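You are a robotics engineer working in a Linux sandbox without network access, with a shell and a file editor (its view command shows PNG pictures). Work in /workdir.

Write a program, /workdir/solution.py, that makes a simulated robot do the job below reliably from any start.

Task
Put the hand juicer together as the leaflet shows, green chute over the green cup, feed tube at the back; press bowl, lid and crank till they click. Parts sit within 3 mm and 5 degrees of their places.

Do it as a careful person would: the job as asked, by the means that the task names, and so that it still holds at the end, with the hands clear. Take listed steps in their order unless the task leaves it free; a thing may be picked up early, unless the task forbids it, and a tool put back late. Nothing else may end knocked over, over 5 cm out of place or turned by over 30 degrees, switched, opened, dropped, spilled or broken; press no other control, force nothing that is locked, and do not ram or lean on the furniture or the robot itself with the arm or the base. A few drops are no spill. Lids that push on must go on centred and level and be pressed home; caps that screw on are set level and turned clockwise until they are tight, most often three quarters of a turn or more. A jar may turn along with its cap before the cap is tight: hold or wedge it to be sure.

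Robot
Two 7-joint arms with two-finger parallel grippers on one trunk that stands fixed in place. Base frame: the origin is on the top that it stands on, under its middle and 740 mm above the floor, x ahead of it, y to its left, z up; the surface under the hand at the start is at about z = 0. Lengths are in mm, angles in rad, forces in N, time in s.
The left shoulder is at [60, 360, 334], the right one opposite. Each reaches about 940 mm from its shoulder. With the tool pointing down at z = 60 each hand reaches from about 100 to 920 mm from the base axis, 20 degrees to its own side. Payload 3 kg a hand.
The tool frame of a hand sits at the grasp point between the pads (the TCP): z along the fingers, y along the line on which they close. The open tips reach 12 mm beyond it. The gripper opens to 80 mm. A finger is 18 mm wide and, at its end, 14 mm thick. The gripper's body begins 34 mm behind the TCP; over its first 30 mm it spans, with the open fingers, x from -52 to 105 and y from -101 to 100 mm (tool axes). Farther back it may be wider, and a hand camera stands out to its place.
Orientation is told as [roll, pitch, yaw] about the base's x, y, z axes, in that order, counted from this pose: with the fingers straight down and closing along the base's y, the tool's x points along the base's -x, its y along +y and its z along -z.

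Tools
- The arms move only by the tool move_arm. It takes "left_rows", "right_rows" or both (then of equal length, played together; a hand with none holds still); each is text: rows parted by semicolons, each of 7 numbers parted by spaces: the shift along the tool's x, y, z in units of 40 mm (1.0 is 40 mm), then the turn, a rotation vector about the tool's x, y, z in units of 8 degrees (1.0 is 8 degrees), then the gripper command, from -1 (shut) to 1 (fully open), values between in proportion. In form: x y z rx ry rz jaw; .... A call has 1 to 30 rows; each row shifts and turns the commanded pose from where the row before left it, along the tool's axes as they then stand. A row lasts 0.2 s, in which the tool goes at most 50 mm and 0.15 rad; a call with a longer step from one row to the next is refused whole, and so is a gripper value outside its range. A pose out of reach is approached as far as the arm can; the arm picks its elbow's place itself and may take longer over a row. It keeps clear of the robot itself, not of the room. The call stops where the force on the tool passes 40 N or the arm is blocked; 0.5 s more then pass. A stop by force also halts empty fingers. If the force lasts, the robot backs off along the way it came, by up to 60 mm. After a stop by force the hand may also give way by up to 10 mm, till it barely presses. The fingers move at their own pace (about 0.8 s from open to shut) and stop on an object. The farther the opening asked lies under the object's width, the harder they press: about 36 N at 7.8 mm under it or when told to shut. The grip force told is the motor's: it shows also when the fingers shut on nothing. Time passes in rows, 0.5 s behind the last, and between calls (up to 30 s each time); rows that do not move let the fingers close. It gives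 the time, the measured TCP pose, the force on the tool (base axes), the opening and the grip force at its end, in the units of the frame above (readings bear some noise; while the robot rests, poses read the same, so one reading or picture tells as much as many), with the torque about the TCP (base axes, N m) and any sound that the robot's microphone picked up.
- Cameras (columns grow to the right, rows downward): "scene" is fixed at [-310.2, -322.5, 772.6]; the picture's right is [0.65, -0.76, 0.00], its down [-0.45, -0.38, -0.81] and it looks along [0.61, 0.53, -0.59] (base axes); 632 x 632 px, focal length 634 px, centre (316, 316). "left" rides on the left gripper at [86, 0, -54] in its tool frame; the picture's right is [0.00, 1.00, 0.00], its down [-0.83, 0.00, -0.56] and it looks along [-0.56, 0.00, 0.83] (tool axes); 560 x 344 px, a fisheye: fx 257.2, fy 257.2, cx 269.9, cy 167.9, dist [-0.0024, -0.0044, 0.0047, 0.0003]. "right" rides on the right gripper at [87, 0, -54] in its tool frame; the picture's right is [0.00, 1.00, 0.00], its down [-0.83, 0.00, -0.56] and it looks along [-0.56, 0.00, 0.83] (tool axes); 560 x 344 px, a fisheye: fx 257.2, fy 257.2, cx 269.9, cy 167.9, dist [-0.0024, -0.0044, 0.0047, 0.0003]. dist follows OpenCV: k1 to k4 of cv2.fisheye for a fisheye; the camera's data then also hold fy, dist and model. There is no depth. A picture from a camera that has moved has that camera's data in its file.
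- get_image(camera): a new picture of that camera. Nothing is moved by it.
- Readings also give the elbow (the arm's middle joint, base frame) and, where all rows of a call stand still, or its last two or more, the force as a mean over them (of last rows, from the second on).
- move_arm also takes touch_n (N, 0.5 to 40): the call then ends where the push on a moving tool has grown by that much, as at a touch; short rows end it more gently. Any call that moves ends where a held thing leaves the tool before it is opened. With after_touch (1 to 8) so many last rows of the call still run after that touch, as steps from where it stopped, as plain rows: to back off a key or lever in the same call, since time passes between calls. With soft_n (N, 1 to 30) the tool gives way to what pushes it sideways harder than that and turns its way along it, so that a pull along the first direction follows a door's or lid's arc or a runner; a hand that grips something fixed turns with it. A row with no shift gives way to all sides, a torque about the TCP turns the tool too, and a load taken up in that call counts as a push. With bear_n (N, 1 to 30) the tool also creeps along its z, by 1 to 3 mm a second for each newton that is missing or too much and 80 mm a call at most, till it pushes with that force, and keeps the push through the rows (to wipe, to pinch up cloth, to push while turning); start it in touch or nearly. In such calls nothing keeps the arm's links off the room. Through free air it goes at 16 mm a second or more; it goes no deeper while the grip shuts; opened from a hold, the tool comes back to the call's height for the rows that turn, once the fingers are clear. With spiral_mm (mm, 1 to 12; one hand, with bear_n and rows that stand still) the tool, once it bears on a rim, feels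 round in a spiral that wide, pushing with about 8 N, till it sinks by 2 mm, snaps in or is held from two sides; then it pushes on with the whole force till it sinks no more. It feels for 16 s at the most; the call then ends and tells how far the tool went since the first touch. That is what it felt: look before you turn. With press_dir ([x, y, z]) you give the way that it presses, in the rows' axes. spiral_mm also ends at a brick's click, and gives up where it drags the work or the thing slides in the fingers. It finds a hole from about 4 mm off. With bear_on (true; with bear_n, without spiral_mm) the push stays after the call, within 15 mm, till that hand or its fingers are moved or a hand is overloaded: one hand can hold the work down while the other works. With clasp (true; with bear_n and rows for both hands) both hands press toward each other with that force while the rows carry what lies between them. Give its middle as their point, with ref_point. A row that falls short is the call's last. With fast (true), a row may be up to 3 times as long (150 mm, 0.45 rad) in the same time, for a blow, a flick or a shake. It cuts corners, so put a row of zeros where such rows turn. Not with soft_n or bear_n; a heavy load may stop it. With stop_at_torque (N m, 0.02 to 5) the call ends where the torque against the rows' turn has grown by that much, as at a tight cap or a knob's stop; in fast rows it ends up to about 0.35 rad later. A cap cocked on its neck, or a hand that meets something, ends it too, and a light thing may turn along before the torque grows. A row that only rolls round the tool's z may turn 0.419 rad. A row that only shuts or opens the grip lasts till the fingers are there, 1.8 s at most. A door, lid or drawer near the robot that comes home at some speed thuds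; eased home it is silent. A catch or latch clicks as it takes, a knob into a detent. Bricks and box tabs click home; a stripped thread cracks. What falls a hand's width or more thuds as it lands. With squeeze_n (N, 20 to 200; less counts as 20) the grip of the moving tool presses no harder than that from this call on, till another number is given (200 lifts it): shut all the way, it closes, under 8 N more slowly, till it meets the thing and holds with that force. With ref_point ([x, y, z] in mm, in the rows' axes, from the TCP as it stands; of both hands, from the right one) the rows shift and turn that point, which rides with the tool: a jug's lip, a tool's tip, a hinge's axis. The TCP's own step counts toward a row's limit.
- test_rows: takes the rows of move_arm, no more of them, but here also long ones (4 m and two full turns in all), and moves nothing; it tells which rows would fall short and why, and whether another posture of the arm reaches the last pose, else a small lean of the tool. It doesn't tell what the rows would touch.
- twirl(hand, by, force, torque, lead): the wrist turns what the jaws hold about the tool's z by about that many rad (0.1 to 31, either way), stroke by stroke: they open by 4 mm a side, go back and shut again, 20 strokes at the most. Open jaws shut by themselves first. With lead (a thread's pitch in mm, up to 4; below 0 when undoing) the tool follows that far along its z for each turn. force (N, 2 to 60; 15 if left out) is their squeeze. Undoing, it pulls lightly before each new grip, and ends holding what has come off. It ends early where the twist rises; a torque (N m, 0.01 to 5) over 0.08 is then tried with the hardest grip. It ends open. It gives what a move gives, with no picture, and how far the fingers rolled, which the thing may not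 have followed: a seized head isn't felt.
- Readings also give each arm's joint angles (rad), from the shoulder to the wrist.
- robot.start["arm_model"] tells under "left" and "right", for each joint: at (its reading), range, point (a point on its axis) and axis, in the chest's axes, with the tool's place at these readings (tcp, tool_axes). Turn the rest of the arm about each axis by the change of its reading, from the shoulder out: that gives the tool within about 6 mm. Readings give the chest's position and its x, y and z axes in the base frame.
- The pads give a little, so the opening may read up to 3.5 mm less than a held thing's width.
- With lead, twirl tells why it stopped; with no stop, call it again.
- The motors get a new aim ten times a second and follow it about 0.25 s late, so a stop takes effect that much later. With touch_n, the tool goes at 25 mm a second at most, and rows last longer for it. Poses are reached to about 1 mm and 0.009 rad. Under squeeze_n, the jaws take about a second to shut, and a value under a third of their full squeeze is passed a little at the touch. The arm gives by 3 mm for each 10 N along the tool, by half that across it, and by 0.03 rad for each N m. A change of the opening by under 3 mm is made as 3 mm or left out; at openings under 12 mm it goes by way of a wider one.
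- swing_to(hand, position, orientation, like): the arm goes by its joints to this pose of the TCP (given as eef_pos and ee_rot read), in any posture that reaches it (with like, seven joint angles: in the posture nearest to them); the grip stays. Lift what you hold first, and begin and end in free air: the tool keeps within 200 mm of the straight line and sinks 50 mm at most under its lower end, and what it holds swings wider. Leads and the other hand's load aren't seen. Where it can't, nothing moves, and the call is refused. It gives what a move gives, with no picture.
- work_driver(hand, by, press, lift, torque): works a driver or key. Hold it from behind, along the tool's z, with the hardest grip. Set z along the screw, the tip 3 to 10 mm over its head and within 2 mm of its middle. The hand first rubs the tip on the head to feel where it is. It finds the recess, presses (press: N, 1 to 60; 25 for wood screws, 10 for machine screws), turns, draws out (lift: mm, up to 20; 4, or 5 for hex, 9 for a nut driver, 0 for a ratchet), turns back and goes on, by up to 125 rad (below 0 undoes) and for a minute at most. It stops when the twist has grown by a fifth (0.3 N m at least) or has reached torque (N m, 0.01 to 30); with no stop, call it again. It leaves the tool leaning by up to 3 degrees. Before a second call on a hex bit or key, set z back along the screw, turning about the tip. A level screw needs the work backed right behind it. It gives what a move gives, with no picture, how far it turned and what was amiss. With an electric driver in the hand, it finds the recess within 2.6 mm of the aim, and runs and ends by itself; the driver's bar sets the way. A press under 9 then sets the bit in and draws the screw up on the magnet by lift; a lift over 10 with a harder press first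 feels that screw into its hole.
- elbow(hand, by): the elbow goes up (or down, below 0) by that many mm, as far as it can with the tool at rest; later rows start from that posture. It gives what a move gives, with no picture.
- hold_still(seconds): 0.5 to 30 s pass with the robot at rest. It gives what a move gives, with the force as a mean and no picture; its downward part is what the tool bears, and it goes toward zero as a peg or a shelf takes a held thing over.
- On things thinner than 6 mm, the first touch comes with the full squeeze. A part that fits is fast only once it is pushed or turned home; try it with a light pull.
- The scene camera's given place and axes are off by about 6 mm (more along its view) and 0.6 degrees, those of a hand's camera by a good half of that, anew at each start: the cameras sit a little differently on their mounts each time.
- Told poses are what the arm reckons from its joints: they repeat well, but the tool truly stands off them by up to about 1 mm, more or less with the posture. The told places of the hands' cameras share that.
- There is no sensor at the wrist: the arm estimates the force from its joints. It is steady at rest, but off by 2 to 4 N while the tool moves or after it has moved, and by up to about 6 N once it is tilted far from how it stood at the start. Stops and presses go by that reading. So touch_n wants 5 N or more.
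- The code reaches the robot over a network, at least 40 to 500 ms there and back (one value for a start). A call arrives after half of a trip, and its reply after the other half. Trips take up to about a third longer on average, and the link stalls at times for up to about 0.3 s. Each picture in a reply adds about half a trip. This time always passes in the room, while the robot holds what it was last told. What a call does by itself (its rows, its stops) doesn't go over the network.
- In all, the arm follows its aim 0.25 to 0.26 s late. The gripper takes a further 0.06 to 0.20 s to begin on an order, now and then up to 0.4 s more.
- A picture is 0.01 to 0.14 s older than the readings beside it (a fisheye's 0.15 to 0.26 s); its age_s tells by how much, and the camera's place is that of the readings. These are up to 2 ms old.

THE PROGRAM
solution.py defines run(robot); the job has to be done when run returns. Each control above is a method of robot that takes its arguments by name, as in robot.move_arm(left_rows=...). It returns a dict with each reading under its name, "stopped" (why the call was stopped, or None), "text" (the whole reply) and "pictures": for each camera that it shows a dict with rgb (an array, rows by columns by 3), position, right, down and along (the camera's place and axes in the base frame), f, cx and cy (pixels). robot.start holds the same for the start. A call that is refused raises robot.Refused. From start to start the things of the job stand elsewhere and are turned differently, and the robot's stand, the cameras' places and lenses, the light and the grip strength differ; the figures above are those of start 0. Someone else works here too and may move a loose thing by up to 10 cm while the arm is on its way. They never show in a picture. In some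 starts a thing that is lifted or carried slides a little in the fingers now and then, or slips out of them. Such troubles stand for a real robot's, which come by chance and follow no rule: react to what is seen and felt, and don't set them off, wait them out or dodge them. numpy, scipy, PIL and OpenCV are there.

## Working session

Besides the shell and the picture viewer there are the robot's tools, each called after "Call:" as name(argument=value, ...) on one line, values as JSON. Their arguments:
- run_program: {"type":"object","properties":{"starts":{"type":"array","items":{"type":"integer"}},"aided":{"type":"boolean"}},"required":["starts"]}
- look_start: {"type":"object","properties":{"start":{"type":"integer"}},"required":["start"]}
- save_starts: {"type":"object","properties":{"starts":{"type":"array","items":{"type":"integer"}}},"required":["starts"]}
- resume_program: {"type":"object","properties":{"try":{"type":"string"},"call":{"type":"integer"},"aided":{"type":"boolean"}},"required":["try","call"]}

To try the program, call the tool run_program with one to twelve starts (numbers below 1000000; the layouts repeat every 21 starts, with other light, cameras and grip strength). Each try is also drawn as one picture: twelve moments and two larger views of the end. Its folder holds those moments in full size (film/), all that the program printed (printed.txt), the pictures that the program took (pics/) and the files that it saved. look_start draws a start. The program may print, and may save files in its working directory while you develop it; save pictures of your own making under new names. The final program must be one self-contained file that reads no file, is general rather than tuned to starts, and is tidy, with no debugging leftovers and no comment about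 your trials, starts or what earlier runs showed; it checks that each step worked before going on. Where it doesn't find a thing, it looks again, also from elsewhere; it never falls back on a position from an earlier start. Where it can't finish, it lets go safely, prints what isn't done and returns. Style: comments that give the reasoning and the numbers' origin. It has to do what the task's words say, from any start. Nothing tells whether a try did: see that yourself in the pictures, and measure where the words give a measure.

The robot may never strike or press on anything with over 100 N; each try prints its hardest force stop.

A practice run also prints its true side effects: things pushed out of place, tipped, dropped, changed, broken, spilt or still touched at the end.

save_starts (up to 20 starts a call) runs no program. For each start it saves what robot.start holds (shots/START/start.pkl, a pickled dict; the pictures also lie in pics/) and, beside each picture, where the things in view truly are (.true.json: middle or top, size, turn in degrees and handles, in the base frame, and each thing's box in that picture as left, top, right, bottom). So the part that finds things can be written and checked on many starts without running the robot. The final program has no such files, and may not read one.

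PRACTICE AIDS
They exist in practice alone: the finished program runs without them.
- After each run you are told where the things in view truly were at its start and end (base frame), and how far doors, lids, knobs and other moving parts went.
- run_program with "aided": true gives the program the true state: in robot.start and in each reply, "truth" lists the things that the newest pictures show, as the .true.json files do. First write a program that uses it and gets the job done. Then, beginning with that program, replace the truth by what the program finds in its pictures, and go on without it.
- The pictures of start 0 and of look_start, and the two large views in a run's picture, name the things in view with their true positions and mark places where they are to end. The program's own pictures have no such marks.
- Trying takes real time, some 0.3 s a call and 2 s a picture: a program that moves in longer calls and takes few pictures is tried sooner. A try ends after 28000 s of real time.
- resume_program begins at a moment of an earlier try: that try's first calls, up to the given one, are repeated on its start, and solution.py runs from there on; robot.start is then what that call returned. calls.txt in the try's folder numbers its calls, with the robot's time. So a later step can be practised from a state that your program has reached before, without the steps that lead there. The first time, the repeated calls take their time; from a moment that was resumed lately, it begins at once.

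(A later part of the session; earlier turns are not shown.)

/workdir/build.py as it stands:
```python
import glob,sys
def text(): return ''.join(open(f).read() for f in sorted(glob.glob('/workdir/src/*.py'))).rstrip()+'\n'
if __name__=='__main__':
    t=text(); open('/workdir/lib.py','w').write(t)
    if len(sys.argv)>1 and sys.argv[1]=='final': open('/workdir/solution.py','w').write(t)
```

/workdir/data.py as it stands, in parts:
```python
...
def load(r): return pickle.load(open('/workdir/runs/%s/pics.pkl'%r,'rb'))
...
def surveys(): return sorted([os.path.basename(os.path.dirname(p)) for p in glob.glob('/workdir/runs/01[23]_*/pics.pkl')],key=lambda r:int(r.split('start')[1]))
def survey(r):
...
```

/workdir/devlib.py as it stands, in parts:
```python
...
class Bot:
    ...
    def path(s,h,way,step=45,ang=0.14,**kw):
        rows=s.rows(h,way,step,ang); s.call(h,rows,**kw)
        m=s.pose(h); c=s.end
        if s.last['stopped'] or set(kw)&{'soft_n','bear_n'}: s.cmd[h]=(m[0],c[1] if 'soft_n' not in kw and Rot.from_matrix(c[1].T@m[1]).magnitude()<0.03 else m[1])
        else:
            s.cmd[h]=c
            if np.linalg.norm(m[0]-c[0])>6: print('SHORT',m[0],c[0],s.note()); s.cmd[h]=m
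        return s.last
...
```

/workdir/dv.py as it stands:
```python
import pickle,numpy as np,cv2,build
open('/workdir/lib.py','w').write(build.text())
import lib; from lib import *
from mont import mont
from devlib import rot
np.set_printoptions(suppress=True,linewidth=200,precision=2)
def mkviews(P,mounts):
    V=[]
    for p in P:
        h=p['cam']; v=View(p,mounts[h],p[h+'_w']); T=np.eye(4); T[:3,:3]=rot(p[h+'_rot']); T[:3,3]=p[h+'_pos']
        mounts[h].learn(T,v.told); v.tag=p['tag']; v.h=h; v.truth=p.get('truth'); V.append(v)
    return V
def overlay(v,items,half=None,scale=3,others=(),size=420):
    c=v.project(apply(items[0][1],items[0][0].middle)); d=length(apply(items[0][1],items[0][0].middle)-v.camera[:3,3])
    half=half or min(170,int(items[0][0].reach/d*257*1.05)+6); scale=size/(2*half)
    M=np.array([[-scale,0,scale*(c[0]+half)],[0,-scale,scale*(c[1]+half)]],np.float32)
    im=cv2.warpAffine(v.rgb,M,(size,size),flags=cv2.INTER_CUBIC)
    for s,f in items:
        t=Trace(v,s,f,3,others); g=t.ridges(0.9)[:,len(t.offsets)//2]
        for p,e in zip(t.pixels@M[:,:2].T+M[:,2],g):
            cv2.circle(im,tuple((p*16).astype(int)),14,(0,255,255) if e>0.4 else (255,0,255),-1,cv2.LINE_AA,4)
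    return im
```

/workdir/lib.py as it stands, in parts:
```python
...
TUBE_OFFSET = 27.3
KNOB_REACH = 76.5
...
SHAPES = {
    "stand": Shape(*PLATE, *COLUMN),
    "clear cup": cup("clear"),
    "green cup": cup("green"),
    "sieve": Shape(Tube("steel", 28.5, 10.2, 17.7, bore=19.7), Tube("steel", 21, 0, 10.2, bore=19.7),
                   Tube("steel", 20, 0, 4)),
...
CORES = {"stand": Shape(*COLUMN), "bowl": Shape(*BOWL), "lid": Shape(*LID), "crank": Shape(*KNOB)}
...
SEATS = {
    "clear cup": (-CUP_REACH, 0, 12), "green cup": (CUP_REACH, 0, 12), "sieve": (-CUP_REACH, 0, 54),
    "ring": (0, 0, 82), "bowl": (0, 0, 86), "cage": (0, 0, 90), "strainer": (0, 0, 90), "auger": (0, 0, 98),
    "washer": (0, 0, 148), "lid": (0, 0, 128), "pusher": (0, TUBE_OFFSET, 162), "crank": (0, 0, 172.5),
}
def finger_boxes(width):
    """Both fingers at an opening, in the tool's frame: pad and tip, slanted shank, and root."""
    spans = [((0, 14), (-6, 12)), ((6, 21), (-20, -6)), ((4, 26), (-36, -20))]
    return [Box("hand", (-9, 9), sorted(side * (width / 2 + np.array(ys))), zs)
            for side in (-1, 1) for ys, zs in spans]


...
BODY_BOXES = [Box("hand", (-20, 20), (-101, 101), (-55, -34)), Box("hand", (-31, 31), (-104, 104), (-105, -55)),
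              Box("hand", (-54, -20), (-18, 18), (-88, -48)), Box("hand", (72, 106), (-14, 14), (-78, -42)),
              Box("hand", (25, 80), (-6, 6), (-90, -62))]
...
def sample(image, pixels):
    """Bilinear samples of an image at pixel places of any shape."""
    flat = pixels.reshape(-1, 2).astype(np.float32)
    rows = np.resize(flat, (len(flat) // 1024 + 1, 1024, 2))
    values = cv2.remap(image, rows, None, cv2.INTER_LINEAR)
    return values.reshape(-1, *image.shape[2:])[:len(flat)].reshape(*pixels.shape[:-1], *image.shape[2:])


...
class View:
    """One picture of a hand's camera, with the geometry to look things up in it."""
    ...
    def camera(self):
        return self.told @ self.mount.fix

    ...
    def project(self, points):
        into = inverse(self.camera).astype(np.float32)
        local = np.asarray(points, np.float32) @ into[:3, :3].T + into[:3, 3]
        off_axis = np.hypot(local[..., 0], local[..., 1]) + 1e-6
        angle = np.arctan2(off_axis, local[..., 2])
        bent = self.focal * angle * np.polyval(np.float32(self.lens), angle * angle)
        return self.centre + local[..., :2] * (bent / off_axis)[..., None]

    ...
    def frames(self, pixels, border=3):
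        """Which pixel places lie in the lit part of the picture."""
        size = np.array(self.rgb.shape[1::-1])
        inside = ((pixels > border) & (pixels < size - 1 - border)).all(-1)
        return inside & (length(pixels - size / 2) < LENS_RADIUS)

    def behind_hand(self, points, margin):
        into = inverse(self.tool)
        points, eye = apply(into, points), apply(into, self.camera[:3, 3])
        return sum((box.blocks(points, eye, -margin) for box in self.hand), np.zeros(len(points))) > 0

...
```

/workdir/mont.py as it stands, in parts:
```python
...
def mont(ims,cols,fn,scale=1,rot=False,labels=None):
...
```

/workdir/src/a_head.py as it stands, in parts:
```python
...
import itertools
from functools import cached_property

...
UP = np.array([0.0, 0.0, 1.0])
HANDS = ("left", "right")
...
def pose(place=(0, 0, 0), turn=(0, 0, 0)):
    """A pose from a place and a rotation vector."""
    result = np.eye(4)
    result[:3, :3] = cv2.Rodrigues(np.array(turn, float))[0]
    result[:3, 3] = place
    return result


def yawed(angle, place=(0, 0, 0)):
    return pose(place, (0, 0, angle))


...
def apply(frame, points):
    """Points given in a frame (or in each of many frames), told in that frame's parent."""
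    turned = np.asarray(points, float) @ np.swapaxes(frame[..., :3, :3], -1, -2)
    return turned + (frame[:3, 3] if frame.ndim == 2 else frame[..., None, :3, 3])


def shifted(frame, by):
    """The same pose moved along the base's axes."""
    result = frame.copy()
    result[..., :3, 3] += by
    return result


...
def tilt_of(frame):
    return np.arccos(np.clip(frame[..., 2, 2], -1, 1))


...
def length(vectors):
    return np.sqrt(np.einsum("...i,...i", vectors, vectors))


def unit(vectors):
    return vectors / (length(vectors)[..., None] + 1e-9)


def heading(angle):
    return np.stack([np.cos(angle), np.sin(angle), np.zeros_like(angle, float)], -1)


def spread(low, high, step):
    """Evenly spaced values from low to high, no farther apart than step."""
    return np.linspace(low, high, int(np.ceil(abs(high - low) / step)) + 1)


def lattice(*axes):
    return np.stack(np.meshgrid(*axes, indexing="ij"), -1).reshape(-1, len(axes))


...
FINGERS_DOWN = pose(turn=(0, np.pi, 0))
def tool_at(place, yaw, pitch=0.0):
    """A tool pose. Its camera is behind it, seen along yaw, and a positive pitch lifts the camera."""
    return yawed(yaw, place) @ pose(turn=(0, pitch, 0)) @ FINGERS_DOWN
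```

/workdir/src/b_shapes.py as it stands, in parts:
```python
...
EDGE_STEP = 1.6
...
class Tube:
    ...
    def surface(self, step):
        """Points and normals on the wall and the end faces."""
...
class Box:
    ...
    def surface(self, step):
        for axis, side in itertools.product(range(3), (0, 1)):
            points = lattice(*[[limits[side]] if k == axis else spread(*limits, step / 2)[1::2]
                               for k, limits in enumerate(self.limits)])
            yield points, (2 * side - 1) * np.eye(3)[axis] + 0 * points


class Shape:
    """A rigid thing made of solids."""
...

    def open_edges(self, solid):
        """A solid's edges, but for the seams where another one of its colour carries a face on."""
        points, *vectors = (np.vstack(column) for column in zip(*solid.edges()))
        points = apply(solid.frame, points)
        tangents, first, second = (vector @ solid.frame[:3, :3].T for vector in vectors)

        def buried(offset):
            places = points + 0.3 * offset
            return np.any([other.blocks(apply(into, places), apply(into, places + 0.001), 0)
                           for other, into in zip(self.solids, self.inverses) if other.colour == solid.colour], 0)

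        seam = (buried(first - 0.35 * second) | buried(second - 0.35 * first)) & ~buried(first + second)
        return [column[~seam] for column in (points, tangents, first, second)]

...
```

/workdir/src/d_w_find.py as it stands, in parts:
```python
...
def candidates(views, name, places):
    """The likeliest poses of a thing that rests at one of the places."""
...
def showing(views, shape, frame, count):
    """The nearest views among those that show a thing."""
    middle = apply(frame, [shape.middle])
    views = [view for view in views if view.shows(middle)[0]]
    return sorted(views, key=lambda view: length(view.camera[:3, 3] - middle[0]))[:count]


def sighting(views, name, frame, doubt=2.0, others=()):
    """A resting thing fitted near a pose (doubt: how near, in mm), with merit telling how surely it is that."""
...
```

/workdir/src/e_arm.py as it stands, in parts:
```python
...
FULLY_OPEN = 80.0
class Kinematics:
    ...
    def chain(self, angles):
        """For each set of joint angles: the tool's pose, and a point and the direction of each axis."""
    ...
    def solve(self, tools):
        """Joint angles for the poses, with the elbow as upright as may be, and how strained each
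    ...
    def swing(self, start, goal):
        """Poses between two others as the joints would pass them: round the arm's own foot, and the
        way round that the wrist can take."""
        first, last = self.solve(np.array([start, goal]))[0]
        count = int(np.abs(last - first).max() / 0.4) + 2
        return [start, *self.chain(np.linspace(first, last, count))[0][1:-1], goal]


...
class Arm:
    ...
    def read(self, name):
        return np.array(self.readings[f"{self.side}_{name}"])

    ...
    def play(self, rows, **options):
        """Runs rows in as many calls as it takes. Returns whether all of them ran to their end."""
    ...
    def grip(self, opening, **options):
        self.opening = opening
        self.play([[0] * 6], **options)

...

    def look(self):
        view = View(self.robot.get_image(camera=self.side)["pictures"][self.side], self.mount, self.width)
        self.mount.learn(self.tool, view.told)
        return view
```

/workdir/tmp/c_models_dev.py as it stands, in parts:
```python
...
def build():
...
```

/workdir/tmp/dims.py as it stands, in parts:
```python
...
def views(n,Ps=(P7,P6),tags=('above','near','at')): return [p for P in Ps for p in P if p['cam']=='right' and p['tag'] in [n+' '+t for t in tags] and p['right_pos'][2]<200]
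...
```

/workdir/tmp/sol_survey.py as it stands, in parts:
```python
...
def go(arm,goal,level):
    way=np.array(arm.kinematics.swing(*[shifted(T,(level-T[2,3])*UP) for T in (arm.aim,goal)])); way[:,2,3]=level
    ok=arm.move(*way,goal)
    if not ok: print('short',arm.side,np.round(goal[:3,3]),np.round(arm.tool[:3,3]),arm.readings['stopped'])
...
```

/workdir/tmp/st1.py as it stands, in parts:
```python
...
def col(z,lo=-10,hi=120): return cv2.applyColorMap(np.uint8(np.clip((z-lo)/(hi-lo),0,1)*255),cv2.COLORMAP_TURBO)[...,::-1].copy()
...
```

```bash
cd /workdir && git init -q 2>/dev/null; mv src/d_w_find.py src/e_find.py && mv src/e_arm.py src/f_arm.py && python3 - <<'E'
s=open('src/b_shapes.py').read()
s=s.replace('''    def open_edges(self, solid):''','''    def cloud(self, step):
        """Points all over the shape, no farther apart than step."""
        faces = [apply(solid.frame, points) for solid in self.solids for points, _ in solid.surface(step)]
        return np.vstack([*faces, self.sharp[0][::int(step / EDGE_STEP)]])

    def open_edges(self, solid):''')
open('src/b_shapes.py','w').write(s)
s=open('src/f_arm.py').read()
s=s.replace('''        count = int(np.abs(last - first).max() / 0.4) + 2
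        return [start, *self.chain(np.linspace(first, last, count))[0][1:-1], goal]
''','''        count = int(np.abs(last - first).max() / 0.045) + 2
        return np.array([start, *self.chain(np.linspace(first, last, count))[0][1:-1], goal])
''')
s=s.replace('''    def look(self):
        view = View(self.robot.get_image(camera=self.side)["pictures"][self.side], self.mount, self.width)
        self.mount.learn(self.tool, view.told)
        return view
''','''    def look(self):
        # A picture is up to 0.26 s old, so the arm has to have been at rest for that long.
        self.play([[0] * 6])
        view = View(self.robot.get_image(camera=self.side)["pictures"][self.side], self.mount, self.width)
        self.mount.learn(self.tool, view.told)
        return view

    def station(self, bearing, radius, height, pitch=0.0):
        """A tool pose told from the arm's foot, with the hand's camera looking outward."""
        return tool_at(self.kinematics.shoulder * (1, 1, 0) + radius * heading(bearing) + height * UP, bearing, pitch)
''')
open('src/f_arm.py','w').write(s)
E
cat > src/g_room.py <<'E'
# ---------------------------------------------------------------------------------------------
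# The room

# The wall behind the leaflets is too bare to be matched in pictures; it stands this far ahead.
BACK_WALL = 745.0
# The leaflets are the tallest things on the bench, and the auger is the tallest loose part.
TALLEST, TALLEST_PART = 270.0, 95.0


def depth_points(first, second):
    """Points on everything that two views, one beside the other, both show within 560 mm."""
    eye, across = first.camera[:3, 3], second.camera[:3, 3] - first.camera[:3, 3]
    along = unit(np.cross(across, first.camera[:3, 1]))
    axes = np.array([unit(across), np.cross(along, unit(across)), along])
    focal, columns, rows = 240, np.arange(-470, 370), np.arange(-190, 190)
    rays = np.dstack([*np.meshgrid(columns / focal, rows / focal), np.ones((len(rows), len(columns)))]) @ axes
    pixels = [view.project(view.camera[:3, 3] + rays) for view in (first, second)]
    matcher = cv2.StereoSGBM_create(0, 112, 5, 600, 3600, 1, 31, 12, 150, 1, cv2.STEREO_SGBM_MODE_HH)
    shifts = matcher.compute(*(np.uint8(sample(view.smooth, at)) for view, at in zip((first, second), pixels))) / 16
    points = eye + rays * (focal * length(across) / np.maximum(shifts, 1))[..., None]
    sound = (length(points - eye) < 560) & first.frames(pixels[0], 6)
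    for view in (first, second):
        sound[sound] = ~view.behind_hand(points[sound], 5)
    return points[ndimage.binary_erosion(sound, iterations=2)]


def disc(radius):
    return cv2.getStructuringElement(cv2.MORPH_ELLIPSE, (2 * radius + 1, 2 * radius + 1))


class Room:
    """A map of heights over the bench: the juicer's parts from their shapes, all else from stereo pictures."""

    CELL, CORNER, SIZE = 2.0, np.array([-200, -620]), (520, 820)
    # mm by which the map is widened. The first is for the fingers, the second for the rest of the arm;
    # coming within the others only counts against a pose.
    MARGINS = (2, 4, 10, 20)

    def __init__(self, feet):
        self.feet = feet
        self.things = {}
        self.clouds = {name: shape.cloud(2.5) for name, shape in SHAPES.items()}
        self.places = lattice(*(self.CORNER[k] + self.CELL * (np.arange(self.SIZE[k]) + 0.5) for k in (0, 1)), [0])
        self.places = self.places.reshape(*self.SIZE, 3)
        self.fixed = np.zeros(self.SIZE, np.float32)
        self.table = np.zeros(self.SIZE, bool)

    def cells(self, points):
        return tuple(np.clip((points[..., k] - self.CORNER[k]) / self.CELL, 0, self.SIZE[k] - 1).astype(int) for k in (0, 1))

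    def tops(self, points, blank=0.0):
        """The highest of the points in each cell."""
        heights = np.full(self.SIZE, blank, np.float32)
        np.maximum.at(heights, self.cells(points), points[:, 2])
        return heights

    def footprint(self, name, margin):
        return cv2.dilate(self.tops(apply(self.things[name], self.clouds[name]) + UP), disc(int(margin / self.CELL))) > 0

    def learn(self, pairs):
        """Maps all but the juicer's parts and the arms from pairs of views."""
        clouds = [depth_points(*pair) for pair in pairs]
        maps = np.sort([cv2.dilate(self.tops(cloud[cloud[:, 2] < 330], -1000), disc(2)) for cloud in clouds], 0)
        # A false match makes a speck in mid air, which no second pair bears out.
        heights = np.where(maps[-2] > -1000, maps[-2], maps[-1])
        unseen = heights == -1000
        self.table = ~unseen & (np.abs(heights) < 9)
        for name in self.things:
            heights[self.footprint(name, 16)] = 0
        for foot in self.feet:
            heights[length(self.places - foot) < 140] = 0
        # What is hidden is taken to be like its surroundings, and behind a leaflet as tall as its top.
        heights = heights[tuple(ndimage.distance_transform_edt(heights == -1000, False, False, True))]
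        heights[unseen & (heights > 120)] = TALLEST
        # Matching errs by up to 20 mm on bare wood, and blunts thin tops by about 10 mm.
        self.fixed = np.where(heights > 24, heights + 10, 0).astype(np.float32)

    def bump(self, points):
        """Notes something unmapped that the fingers have touched at these points."""
        self.fixed = np.maximum(self.fixed, self.tops(points))

    def heights(self, without=None):
        clouds = [apply(frame, self.clouds[name]) for name, frame in self.things.items() if name != without]
        return np.maximum(self.fixed, self.tops(np.vstack(clouds)))

    def widened(self, heights):
        return [cv2.dilate(heights, disc(int(margin / self.CELL))) for margin in self.MARGINS]

    def crowding(self, maps, fingers, body):
        """For many sets of points on the fingers and on the rest of the arm: how cramped they are,
        and infinity where they can't come straight down to their place."""
        points = np.concatenate([fingers, body], 1)
        cells, heights = self.cells(points), points[..., 2]
        is_body = np.arange(points.shape[1]) >= fingers.shape[1]
        below = [widened[cells] for widened in maps]
        # The robot keeps the hand this far from its arms' feet, waists and shoulders, and from its mast.
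        girth = np.interp(heights, (130, 150, 220, 260), (98, 72, 72, 100))
        gaps = np.min([length(points[..., :2] - foot[:2]) - girth for foot in self.feet]
                      + [length(points[..., :2]) - 35, BACK_WALL - points[..., 0]], 0)
        blocked = (heights < np.where(is_body, below[1] + 3, below[0])) | (gaps < 0)
        cost = 0
        for margin, tops in zip(self.MARGINS[1:], below[1:]):
            close = (tops > 0) & (heights < tops + margin / 2) | (gaps < margin) | is_body & (heights < margin)
            cost = cost + np.sqrt(close.sum(1)) * 0.5 / margin
        return np.where(blocked.any(1), np.inf, cost)


E
cat > src/h_plan.py <<'E'
# ---------------------------------------------------------------------------------------------
# Grasps

BODY = Shape(*BODY_BOXES).cloud(10)
# The flange and the wrist joints as balls: places along the tool's axis, and the radius round the wrist.
BALL = unit(lattice(*[(-1, 0, 1)] * 3))
FLANGE = np.vstack([52 * BALL - depth * UP for depth in (150, 200, 240)])
WRIST_RADIUS = 70
# The fingers clear a part by half of this on each side as they come and go.
PLAY = 16.0
# The hand looks at a part from these heights above its grasp.
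HIGH_LOOK, LOW_LOOK = 90.0, 40.0


@cache
def finger_points(opening):
    return Shape(*finger_boxes(opening)).cloud(4)


class Grip:
    """A way to hold a part: across width, at a point of its frame that may lie wall mm beside the given one.

    With by_tips the pads reach only some 4 mm below that point, since something is in their way. yaws and
    pitches turn the tool within the part's frame, and gap is how far above its seat the part may be let go."""

    def __init__(self, width, point, wall=0.0, by_tips=False, gap=1.5, yaws=spread(0, 2 * np.pi, 0.262)[1:],
                 pitches=(0, 0.3, -0.3, 0.55, -0.55, 0.8, -0.8, 1.05, -1.05)):
        self.width, self.gap = width, gap
        self.opening = min(width + PLAY, FULLY_OPEN)
        families = [(pitch, side) for pitch in pitches for side in {wall, -wall}]
        # The spot on the pads that meets the part: their middle, or near their lowest corner.
        self.spots = np.array([(6 * np.clip(pitch / 0.45, -1, 1), 0, 8.3) if by_tips else (0, 0, 3) for pitch, _ in families])
        self.tools = np.array([[yawed(yaw, point) @ tool_at((0, side, 0), 0, pitch) @ pose(-spot) for yaw in yaws]
                               for (pitch, side), spot in zip(families, self.spots)])


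GRIPS = {
    "clear cup": [Grip(53.5, (0, 0, 44))],
    "green cup": [Grip(53.5, (0, 0, 44))],
    "sieve": [Grip(57, (0, 0, 13.5), by_tips=True)],
    # The fingertips come down on the column, or on the strainer's rim, before these two are home.
    "ring": [Grip(47, (0, 0, 1.9), by_tips=True, gap=4.5)],
    "washer": [Grip(27.5, (0, 0, 2.2), by_tips=True, gap=8)],
    # These two are too wide for the jaws and are pinched by their walls. Unpressed, the bowl rests 1.3 mm high.
    "bowl": [Grip(3.3, (0, 0, 38), wall=40.5, gap=3)],
    "cage": [Grip(3.3, (0, 0, 48), wall=36, by_tips=True)],
    "strainer": [Grip(57.5, (0, 0, 58), by_tips=True)],
    "auger": [Grip(8, (0, 0, 85))],
    "lid": [Grip(37, (0, TUBE_OFFSET, 46), gap=3)],
    "pusher": [Grip(36, (0, 0, 24.5), by_tips=True)],
    # By its hub if it stands, else by its knob: the hand's pitch about the crank's arm then sets it upright.
    "crank": [Grip(14.6, (0, 0, 23), gap=4, yaws=(0, np.pi)),
              Grip(22, (KNOB_REACH, 0, 49), gap=4, yaws=(np.pi / 2, -np.pi / 2), pitches=spread(-1.35, 1.35, 0.15))],
}


def above_table(tools):
    """Tool poses raised, by 4 mm at the most, till the fingertips clear the table."""
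    lowest = apply(tools, lattice((-9, 9), (-30, 30), [12]))[..., 2].min(-1)
    return shifted(tools, np.clip(1.2 - lowest, 0, 4)[..., None] * UP)


def effort(room, maps, arm, tools, opening, rise):
    """How awkward it is for an arm to come down to each of many poses from so high above them."""
    flat = tools.reshape(-1, 4, 4)
    lean = tilt_of(flat @ FINGERS_DOWN)
    costs = np.where(lean < 1.4, lean * (0.6 + lean), np.inf)
    usable = np.flatnonzero(np.isfinite(costs))
    for height in (rise, 0):
        angles, strain = arm.kinematics.solve(shifted(flat[usable], height * UP))
        costs[usable] += strain / 2
        usable, angles = usable[np.isfinite(strain)], angles[np.isfinite(strain)]
        if not len(usable):
            return costs.reshape(tools.shape[:-2])
    wrists = arm.kinematics.chain(angles)[1][:, None, 5] + WRIST_RADIUS * BALL
    body = np.concatenate([apply(flat[usable], np.vstack([BODY, FLANGE])), wrists], 1)
    costs[usable] += room.crowding(maps, apply(flat[usable], finger_points(opening)), body)
    return costs.reshape(tools.shape[:-2])


class Option:
    """The costs of all grasps of one kind by one arm, where the part rests and where it is to go."""

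    def __init__(self, room, maps, arm, name, grip, start, goal):
        self.arm, self.name, self.grip, self.start, self.goal = arm, name, grip, start, goal
        self.tools = [above_table(start @ grip.tools), shifted(above_table(goal @ grip.tools), grip.gap * UP)]
        self.costs = [effort(room, end_maps, arm, tools, grip.opening, HIGH_LOOK) for end_maps, tools in zip(maps, self.tools)]

    def best(self):
        """The least cost, and the grasp's index at either end. A round part may be turned on its way."""
        taking, leaving = self.costs
        totals = taking[:, :, None] + leaving[:, None]
        if self.name in CORES:
            totals = np.where(np.eye(totals.shape[1], dtype=bool), totals, np.inf)
        family, first, second = np.unravel_index(totals.argmin(), totals.shape)
        return totals.min(), [(family, first), (family, second)]


def options(room, arms, name, start, goal):
    others = room.heights(without=name)
    maps = [room.widened(np.maximum(others, room.tops(apply(start, room.clouds[name])))), room.widened(others)]
    return [Option(room, maps, arm, name, grip, start, goal) for arm in arms for grip in GRIPS[name]]


E
sed -i 's/from functools import cached_property/from functools import cache, cached_property/' src/a_head.py
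cat > tmp/pl1.py <<'E'
import sys; sys.path.insert(0,'/workdir')
from data import *
import time
places=lattice(np.arange(-20,660,4.),np.arange(-330,770,4.),[0])
st=pickle.load(open('shots/0/start.pkl','rb')); arms=[Arm(None,h,st) for h in HANDS]
for r in [x for x in surveys() if x.split('start')[1] in sys.argv[1].split(',')]:
    V,T=survey(r); room=Room([a.kinematics.shoulder*(1,1,0) for a in arms])
    room.things={n:T[n] for n in SHAPES}
    s=SHAPES['crank']; C=candidates(V[::2],'crank',places[length(places[:,:2]-T['crank_raw']['centre'][:2])<70]); F=[sighting(showing(V,s,c,6),'crank',c) for c in C]
    room.things['crank']=max(F,key=lambda f:f.merit).frame
    t=time.time(); room.learn(zip(V[::2],V[1::2])); line=[]; t1=time.time()
    pickle.dump((room.things,room.fixed,room.table),open('tmp/room_%s.pkl'%r.split('start')[1],'wb'))
    for n in SEATS:
        goal=T['stand']@pose(SEATS[n]); O=options(room,arms,n,room.things[n],goal); o=min(O,key=lambda o:o.best()[0]); c,ix=o.best()
        if np.isfinite(c): line.append('%s %s %.1f(%.1f) t%.1f/%.1f'%(n[:6],o.arm.side[0].upper(),c,o.costs[0][ix[0]],*[tilt_of(tl[i]@FINGERS_DOWN) for tl,i in zip(o.tools,ix)]))
        else: line.append('%s NONE %s'%(n,[(np.isfinite(o.costs[0]).sum().item(),np.isfinite(o.costs[1]).sum().item()) for o in O]))
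        room.things[n]=goal
    print(r[9:],'%.0f+%.0fs'%(t1-t,time.time()-t1),' | '.join(line),flush=True)
E
cat > par.sh <<'E'
#!/bin/bash
# par.sh script listA listB [more args]
export OMP_NUM_THREADS=1 OPENBLAS_NUM_THREADS=1
cd /workdir; python3 build.py
python3 $1 $2 "${@:4}" > tmp/a.txt 2>&1 & sleep 1.5; python3 $1 $3 "${@:4}" > tmp/b.txt 2>&1; wait; cat tmp/a.txt tmp/b.txt
E
chmod +x par.sh; ./par.sh tmp/pl1.py 0,1,2,3,4,6 9,10,12,13,14,17
```

```text
Traceback (most recent call last):
  File "/workdir/tmp/pl1.py", line 14, in <module>
    goal=T['stand']@pose(SEATS[n]); O=options(room,arms,n,room.things[n],goal); o=min(O,key=lambda o:o.best()[0]); c,ix=o.best()
                                      ~~~~~~~^^^^^^^^^^^^^^^^^^^^^^^^^^^^^^^^^
  File "/workdir/lib.py", line 1142, in options
    return [Option(room, maps, arm, name, grip, start, goal) for arm in arms for grip in GRIPS[name]]
            ~~~~~~^^^^^^^^^^^^^^^^^^^^^^^^^^^^^^^^^^^^^^^^^^
  File "/workdir/lib.py", line 1127, in __init__
    self.costs = [effort(room, end_maps, arm, tools, grip.opening, HIGH_LOOK) for end_maps, tools in zip(maps, self.tools)]
                  ~~~~~~^^^^^^^^^^^^^^^^^^^^^^^^^^^^^^^^^^^^^^^^^^^^^^^^^^^^^
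  File "/workdir/lib.py", line 1110, in effort
    angles, strain = arm.kinematics.solve(shifted(flat[usable], height * UP))
                     ~~~~~~~~~~~~~~~~~~~~^^^^^^^^^^^^^^^^^^^^^^^^^^^^^^^^^^^^
  File "/workdir/lib.py", line 813, in solve
    up_first, up_last = np.sign(self.chain(angles[:1])[2][0, [0, 6], 2])
                                ~~~~~~~~~~~~~~~~~~~~~~~~~^^^^^^^^^^^^^^
IndexError: index 0 is out of bounds for axis 0 with size 0
Traceback (most recent call last):
  File "/workdir/tmp/pl1.py", line 14, in <module>
    goal=T['stand']@pose(SEATS[n]); O=options(room,arms,n,room.things[n],goal); o=min(O,key=lambda o:o.best()[0]); c,ix=o.best()
                                      ~~~~~~~^^^^^^^^^^^^^^^^^^^^^^^^^^^^^^^^^
  File "/workdir/lib.py", line 1142, in options
    return [Option(room, maps, arm, name, grip, start, goal) for arm in arms for grip in GRIPS[name]]
            ~~~~~~^^^^^^^^^^^^^^^^^^^^^^^^^^^^^^^^^^^^^^^^^^
  File "/workdir/lib.py", line 1127, in __init__
    self.costs = [effort(room, end_maps, arm, tools, grip.opening, HIGH_LOOK) for end_maps, tools in zip(maps, self.tools)]
                  ~~~~~~^^^^^^^^^^^^^^^^^^^^^^^^^^^^^^^^^^^^^^^^^^^^^^^^^^^^^
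  File "/workdir/lib.py", line 1110, in effort
    angles, strain = arm.kinematics.solve(shifted(flat[usable], height * UP))
                     ~~~~~~~~~~~~~~~~~~~~^^^^^^^^^^^^^^^^^^^^^^^^^^^^^^^^^^^^
  File "/workdir/lib.py", line 813, in solve
    up_first, up_last = np.sign(self.chain(angles[:1])[2][0, [0, 6], 2])
                                ~~~~~~~~~~~~~~~~~~~~~~~~~^^^^^^^^^^^^^^
IndexError: index 0 is out of bounds for axis 0 with size 0
```

```bash
cd /workdir && python3 - <<'E'
s=open('src/h_plan.py').read()
s=s.replace('''    for height in (rise, 0):
        angles, strain''','''    for height in (rise, 0):
        if not len(usable):
            return costs.reshape(tools.shape[:-2])
        angles, strain''')
s=s.replace('''        if not len(usable):
            return costs.reshape(tools.shape[:-2])
    wrists = arm.kinematics.chain(angles)[1][:, None, 5] + WRIST_RADIUS * BALL
''','''        wrists = arm.kinematics.chain(angles)[1][:, None, 5] + WRIST_RADIUS * BALL
''')
s=s.replace("(6 * np.clip(pitch","(-6 * np.clip(pitch")
open('src/h_plan.py','w').write(s)
E
./par.sh tmp/pl1.py 0,1,2,3,4,6 9,10,12,13,14,17
```

```text
0 4+6s clear  R 1.2(1.2) t0.0/0.0 | green  R 1.0(1.0) t0.0/0.0 | sieve R 1.3(0.8) t0.0/0.0 | ring R 1.6(0.8) t0.0/0.0 | bowl L 1.7(1.1) t0.0/0.0 | cage R 1.5(0.9) t0.0/0.0 | strain R 2.0(1.1) t0.3/0.3 | auger R 1.1(1.1) t0.0/0.0 | washer R 1.7(0.8) t0.0/0.0 | lid L 2.0(1.7) t0.3/0.3 | pusher R 1.7(1.2) t0.0/0.0 | crank NONE [(0, 0), (0, 36), (0, 0), (0, 38)]
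1 4+5s clear cup NONE [(0, 0), (0, 0)] | green cup NONE [(0, 0), (0, 0)] | sieve NONE [(0, 0), (0, 0)] | ring NONE [(0, 0), (0, 0)] | bowl NONE [(0, 217), (0, 308)] | cage NONE [(0, 247), (0, 346)] | strainer NONE [(0, 114), (0, 180)] | auger NONE [(0, 151), (0, 194)] | washer NONE [(0, 129), (0, 197)] | lid NONE [(0, 65), (0, 106)] | pusher NONE [(0, 74), (0, 117)] | crank NONE [(0, 0), (0, 34), (0, 0), (0, 38)]
2 3+5s clear  R 1.9(1.7) t0.3/0.3 | green  L 1.1(1.1) t0.0/0.0 | sieve R 1.7(1.1) t0.0/0.0 | ring R 1.6(0.8) t0.0/0.0 | bowl R 1.3(1.1) t0.0/0.0 | cage R 1.4(0.9) t0.0/0.0 | strain R 1.6(0.8) t0.0/0.0 | auger L 1.1(0.9) t0.0/0.0 | washer R 1.7(0.8) t0.0/0.0 | lid R 1.1(1.1) t0.0/0.0 | pusher L 1.6(0.9) t0.0/0.0 | crank NONE [(0, 0), (0, 39), (0, 0), (0, 39)]
3 4+5s clear cup NONE [(0, 14), (0, 49)] | green cup NONE [(0, 50), (0, 45)] | sieve NONE [(0, 32), (0, 74)] | ring NONE [(0, 161), (0, 172)] | bowl NONE [(0, 350), (0, 389)] | cage R 3.0(2.4) t0.0/0.0 | strain R 1.6(0.8) t0.0/0.0 | auger L 1.2(0.9) t0.0/0.0 | washer NONE [(0, 193), (0, 202)] | lid NONE [(0, 113), (0, 116)] | pusher NONE [(0, 128), (0, 132)] | crank NONE [(0, 0), (0, 40), (0, 0), (0, 40)]
4 4+5s clear cup NONE [(0, 0), (0, 0)] | green cup NONE [(0, 0), (0, 0)] | sieve NONE [(0, 70), (0, 77)] | ring NONE [(0, 155), (0, 160)] | bowl NONE [(0, 369), (0, 387)] | cage NONE [(0, 389), (0, 405)] | strain R 1.8(1.0) t0.0/0.0 | auger L 1.5(1.2) t0.3/0.3 | washer NONE [(0, 199), (0, 202)] | lid NONE [(0, 114), (0, 117)] | pusher NONE [(0, 127), (0, 132)] | crank NONE [(0, 0), (0, 39), (0, 0), (0, 40)]
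6 4+4s clear cup NONE [(0, 0), (0, 1)] | green cup NONE [(0, 35), (0, 31)] | sieve NONE [(0, 0), (0, 1)] | ring NONE [(0, 48), (0, 77)] | bowl NONE [(0, 130), (0, 138)] | cage NONE [(3, 149), (0, 133)] | strain L 3.5(1.6) t0.5/0.5 | auger R 1.5(1.3) t0.3/0.3 | washer NONE [(0, 79), (0, 86)] | lid NONE [(0, 45), (0, 36)] | pusher NONE [(0, 52), (0, 41)] | crank R 2.1(2.0) t0.1/0.1
9 4+6s clear cup NONE [(0, 0), (0, 0)] | green cup NONE [(0, 0), (0, 0)] | sieve NONE [(0, 57), (0, 79)] | ring NONE [(0, 153), (0, 159)] | bowl NONE [(0, 360), (0, 389)] | cage NONE [(0, 379), (0, 403)] | strain R 1.6(0.8) t0.0/0.0 | auger L 1.4(1.2) t0.0/0.0 | washer NONE [(0, 196), (0, 202)] | lid NONE [(0, 110), (0, 114)] | pusher NONE [(0, 126), (0, 129)] | crank NONE [(0, 0), (0, 40), (0, 0), (0, 40)]
10 4+4s clear  R 1.9(1.3) t0.3/0.3 | green  R 1.1(1.0) t0.0/0.0 | sieve R 1.9(1.1) t0.3/0.3 | ring R 1.7(0.9) t0.0/0.0 | bowl L 2.7(1.4) t0.3/0.3 | cage L 5.6(3.5) t1.0/1.0 | strain R 1.5(0.8) t0.0/0.0 | auger R 1.0(1.0) t0.0/0.0 | washer R 1.7(0.7) t0.0/0.0 | lid L 2.4(1.7) t0.3/0.3 | pusher R 1.5(0.9) t0.0/0.0 | crank R 1.2(1.1) t0.1/0.1
12 4+5s clear  R 1.4(1.4) t0.0/0.0 | green  L 1.2(1.0) t0.0/0.0 | sieve R 1.3(0.8) t0.0/0.0 | ring R 1.6(0.8) t0.0/0.0 | bowl R 1.2(1.0) t0.0/0.0 | cage R 1.5(1.0) t0.0/0.0 | strain R 1.5(0.8) t0.0/0.0 | auger L 1.3(1.0) t0.0/0.0 | washer R 1.7(0.8) t0.0/0.0 | lid R 1.1(1.1) t0.0/0.0 | pusher R 1.5(0.9) t0.0/0.0 | crank L 4.0(1.7) t0.5/1.2
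13 3+5s clear cup NONE [(0, 0), (0, 0)] | green cup NONE [(0, 0), (0, 0)] | sieve NONE [(0, 0), (0, 0)] | ring NONE [(0, 68), (0, 149)] | bowl NONE [(0, 176), (0, 325)] | cage NONE [(0, 198), (0, 356)] | strainer NONE [(0, 96), (0, 181)] | auger R 1.2(1.2) t0.0/0.0 | washer NONE [(0, 98), (0, 180)] | lid NONE [(0, 47), (0, 97)] | pusher NONE [(0, 60), (0, 112)] | crank NONE [(0, 0), (0, 26), (0, 0), (0, 37)]
14 3+5s clear cup NONE [(0, 0), (0, 0)] | green cup NONE [(0, 0), (0, 0)] | sieve NONE [(0, 0), (0, 0)] | ring NONE [(0, 0), (0, 0)] | bowl NONE [(0, 258), (0, 282)] | cage NONE [(0, 301), (0, 323)] | strainer NONE [(0, 174), (0, 182)] | auger NONE [(0, 196), (0, 205)] | washer NONE [(0, 177), (0, 180)] | lid NONE [(0, 113), (0, 117)] | pusher NONE [(0, 124), (0, 134)] | crank NONE [(0, 0), (0, 40), (0, 0), (0, 39)]
17 3+5s clear cup NONE [(0, 0), (0, 0)] | green cup NONE [(0, 0), (0, 0)] | sieve NONE [(0, 0), (0, 0)] | ring NONE [(0, 0), (0, 0)] | bowl NONE [(0, 285), (0, 321)] | cage NONE [(0, 328), (0, 361)] | strainer NONE [(0, 172), (0, 182)] | auger NONE [(0, 192), (0, 203)] | washer NONE [(0, 190), (0, 204)] | lid NONE [(0, 110), (0, 120)] | pusher NONE [(0, 125), (0, 135)] | crank NONE [(0, 0), (0, 40), (0, 0), (0, 39)]
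```

```bash
cd /workdir && cat > tmp/rm.py <<'E'
import sys; sys.path.insert(0,'/workdir'); sys.path.insert(0,'/workdir/tmp')
from data import *
from st1 import col
def draw(things,fixed,table=None):
    c=col(fixed,0,200); c[fixed==0]=(90,90,90)
    if table is not None: c[table&(fixed==0)]=(120,110,90)
    for n,f in things.items():
        for q in apply(f,SHAPES[n].sharp[0]): cv2.circle(c,(int((q[1]+620)/2),int((q[0]+200)/2)),0,(255,255,255))
    return c[60:480,100:700][::-1,::-1]
if __name__=='__main__':
    L=sys.argv[1].split(',')
    mont([draw(*pickle.load(open('tmp/room_%s.pkl'%k,'rb'))) for k in L],2,'tmp/o.png',1,labels=L)
E
python3 tmp/rm.py 0,1,3,6
```

```text
(no output)
```

View /workdir/tmp/o.png

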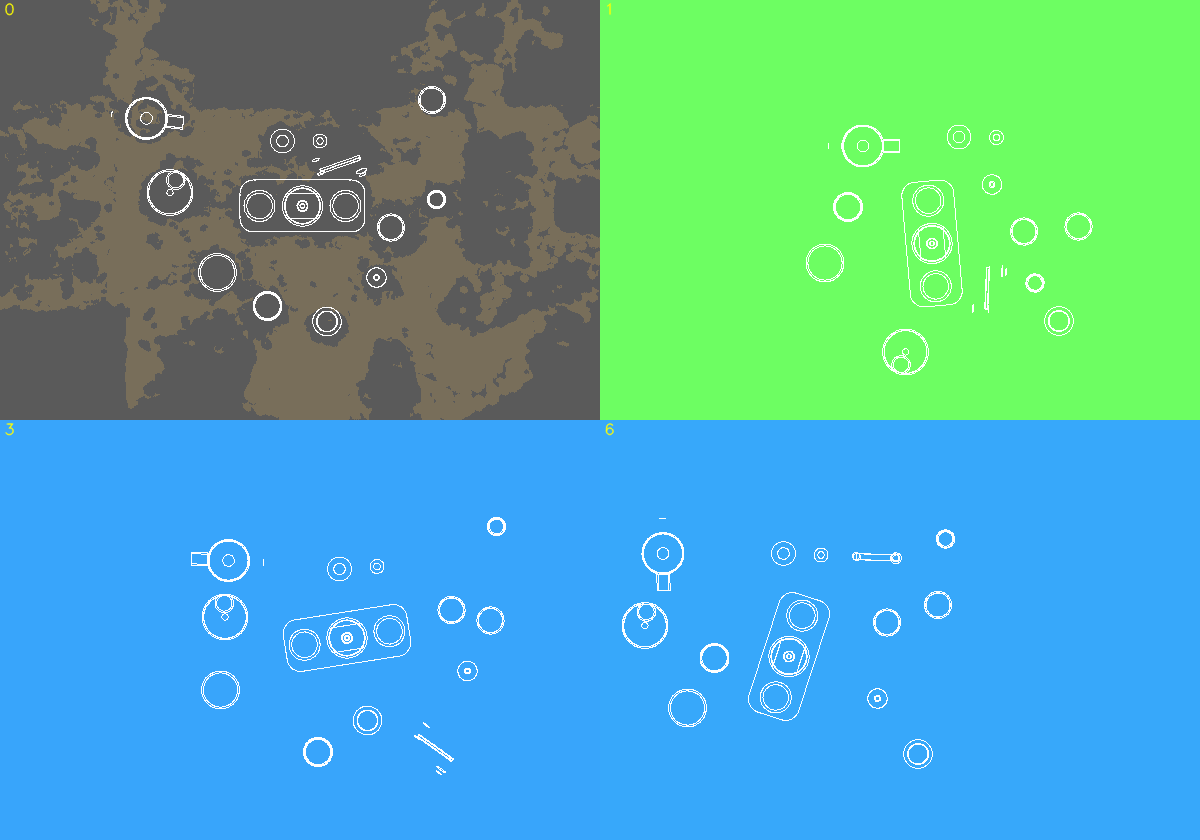

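```bash
cd /workdir && python3 - <<'E'
s=open('src/g_room.py').read()
s=s.replace('''        heights = heights[tuple(ndimage.distance_transform_edt(heights == -1000, False, False, True))]
''','''        heights = heights[tuple(ndimage.distance_transform_edt(heights == -1000, return_indices=True)[1])]
''')
open('src/g_room.py','w').write(s)
E
./par.sh tmp/pl1.py 0,1,2,3,4,6 9,10,12,13,14,17; python3 tmp/rm.py 0,1,3,6,13,17
```

```text
0 4+5s clear  R 1.6(1.5) t0.0/0.0 | green  L 2.0(1.7) t0.3/0.3 | sieve R 1.3(0.8) t0.0/0.0 | ring R 2.6(1.1) t0.3/0.3 | bowl L 1.9(1.2) t0.0/0.0 | cage R 2.2(1.4) t0.3/0.3 | strain R 2.0(1.1) t0.3/0.3 | auger R 1.1(1.1) t0.0/0.0 | washer R 1.8(0.8) t0.0/0.0 | lid L 2.1(1.7) t0.3/0.3 | pusher R 1.8(1.2) t0.0/0.0 | crank NONE [(0, 0), (0, 36), (0, 0), (0, 38)]
1 4+5s clear  R 1.6(1.5) t0.0/0.0 | green  L 1.5(1.1) t0.0/0.0 | sieve L 3.1(1.5) t0.5/0.5 | ring R 1.7(0.8) t0.0/0.0 | bowl R 1.2(1.0) t0.0/0.0 | cage R 1.5(0.9) t0.0/0.0 | strain R 1.5(0.8) t0.0/0.0 | auger R 1.0(1.0) t0.0/0.0 | washer R 1.7(0.8) t0.0/0.0 | lid R 3.4(2.5) t0.5/0.5 | pusher L 2.3(1.2) t0.3/0.3 | crank NONE [(0, 0), (1, 34), (0, 0), (1, 38)]
2 4+5s clear  R 1.9(1.7) t0.3/0.3 | green  L 1.1(1.1) t0.0/0.0 | sieve R 1.7(1.1) t0.0/0.0 | ring R 1.7(0.8) t0.0/0.0 | bowl R 1.3(1.1) t0.0/0.0 | cage R 1.4(0.9) t0.0/0.0 | strain R 1.6(0.9) t0.0/0.0 | auger L 1.1(0.9) t0.0/0.0 | washer R 2.0(1.0) t0.0/0.0 | lid R 1.1(1.1) t0.0/0.0 | pusher L 1.6(0.9) t0.0/0.0 | crank NONE [(0, 0), (0, 39), (0, 0), (0, 39)]
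3 4+5s clear  R 1.4(1.4) t0.0/0.0 | green  L 1.6(1.4) t0.0/0.0 | sieve R 1.5(1.0) t0.0/0.0 | ring R 1.6(0.8) t0.0/0.0 | bowl R 1.3(1.1) t0.0/0.0 | cage R 1.5(0.9) t0.0/0.0 | strain R 1.6(0.8) t0.0/0.0 | auger L 1.2(0.9) t0.0/0.0 | washer R 1.7(0.8) t0.0/0.0 | lid R 1.1(1.1) t0.0/0.0 | pusher R 1.5(0.9) t0.0/0.0 | crank NONE [(0, 0), (0, 40), (0, 0), (0, 40)]
4 4+5s clear  R 1.9(1.8) t0.0/0.0 | green  L 1.1(1.0) t0.0/0.0 | sieve L 2.1(1.1) t0.3/0.3 | ring R 2.9(1.4) t0.3/0.3 | bowl R 1.3(1.1) t0.0/0.0 | cage R 1.5(1.0) t0.0/0.0 | strain R 1.6(0.8) t0.0/0.0 | auger L 1.5(1.2) t0.3/0.3 | washer R 3.0(1.4) t0.3/0.3 | lid R 1.1(1.1) t0.0/0.0 | pusher R 1.7(1.1) t0.0/0.0 | crank R 4.2(1.9) t0.4/1.2
6 4+4s clear  R 2.3(1.4) t0.3/0.3 | green cup NONE [(0, 51), (0, 40)] | sieve R 2.1(1.1) t0.3/0.3 | ring R 4.6(2.3) t0.8/0.8 | bowl L 4.1(2.4) t0.5/0.5 | cage L 3.6(1.9) t0.5/0.5 | strain L 3.5(1.6) t0.5/0.5 | auger R 1.5(1.3) t0.3/0.3 | washer NONE [(0, 79), (0, 86)] | lid L 3.6(2.2) t0.5/0.5 | pusher R 2.0(1.3) t0.3/0.3 | crank R 1.3(1.2) t0.1/0.1
9 4+5s clear  R 1.9(1.7) t0.3/0.3 | green  L 1.1(1.0) t0.0/0.0 | sieve L 3.5(1.7) t0.6/0.6 | ring R 2.3(1.4) t0.0/0.0 | bowl R 1.2(1.1) t0.0/0.0 | cage R 1.5(0.9) t0.0/0.0 | strain R 1.6(0.8) t0.0/0.0 | auger L 1.4(1.2) t0.0/0.0 | washer NONE [(0, 196), (0, 202)] | lid R 1.1(1.1) t0.0/0.0 | pusher R 1.5(0.9) t0.0/0.0 | crank NONE [(0, 0), (0, 40), (0, 0), (0, 40)]
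10 3+4s clear  R 1.9(1.3) t0.3/0.3 | green  R 2.1(1.8) t0.3/0.3 | sieve R 1.9(1.1) t0.3/0.3 | ring R 1.7(0.9) t0.0/0.0 | bowl L 2.8(1.5) t0.3/0.3 | cage L 5.6(3.5) t1.0/1.0 | strain R 1.5(0.8) t0.0/0.0 | auger R 1.0(1.0) t0.0/0.0 | washer R 1.8(0.8) t0.0/0.0 | lid L 2.4(1.7) t0.3/0.3 | pusher R 1.5(1.0) t0.0/0.0 | crank NONE [(0, 0), (0, 20), (0, 0), (0, 28)]
12 3+5s clear  R 1.5(1.4) t0.0/0.0 | green  L 1.2(1.1) t0.0/0.0 | sieve R 1.4(0.8) t0.0/0.0 | ring R 1.7(0.8) t0.0/0.0 | bowl R 1.2(1.0) t0.0/0.0 | cage R 1.5(1.0) t0.0/0.0 | strain R 1.5(0.8) t0.0/0.0 | auger L 1.3(1.0) t0.0/0.0 | washer R 1.8(0.8) t0.0/0.0 | lid R 1.1(1.1) t0.0/0.0 | pusher R 1.6(1.0) t0.0/0.0 | crank L 4.3(1.5) t0.4/1.4
13 3+5s clear  R 2.0(1.6) t0.3/0.3 | green  R 1.1(1.1) t0.0/0.0 | sieve R 3.1(1.9) t0.6/0.5 | ring R 1.7(0.9) t0.0/0.0 | bowl R 1.3(1.1) t0.0/0.0 | cage R 1.4(0.9) t0.0/0.0 | strain R 1.6(0.8) t0.0/0.0 | auger R 1.2(1.2) t0.0/0.0 | washer R 1.9(0.9) t0.0/0.0 | lid R 1.1(1.1) t0.0/0.0 | pusher L 2.7(1.2) t0.3/0.3 | crank NONE [(0, 0), (0, 26), (0, 0), (0, 37)]
14 3+5s clear  R 1.8(1.6) t0.3/0.3 | green  L 1.2(1.0) t0.0/0.0 | sieve L 2.3(1.1) t0.3/0.3 | ring R 2.6(1.1) t0.3/0.3 | bowl R 1.3(1.1) t0.0/0.0 | cage R 1.6(1.0) t0.0/0.0 | strain R 1.9(1.2) t0.0/0.0 | auger R 1.0(1.0) t0.0/0.0 | washer NONE [(0, 196), (0, 201)] | lid R 2.0(1.5) t0.3/0.3 | pusher R 1.8(1.2) t0.0/0.0 | crank NONE [(0, 0), (0, 40), (0, 0), (0, 39)]
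17 3+5s clear  R 1.3(1.3) t0.0/0.0 | green  L 1.2(1.1) t0.0/0.0 | sieve R 2.2(1.4) t0.3/0.3 | ring R 1.7(0.8) t0.0/0.0 | bowl L 1.4(1.1) t0.0/0.0 | cage R 1.6(1.0) t0.0/0.0 | strain R 1.6(0.8) t0.0/0.0 | auger R 1.1(1.1) t0.0/0.0 | washer R 1.7(0.8) t0.0/0.0 | lid R 1.1(1.1) t0.0/0.0 | pusher R 1.6(1.0) t0.0/0.0 | crank L 3.6(1.8) t0.6/1.1
```

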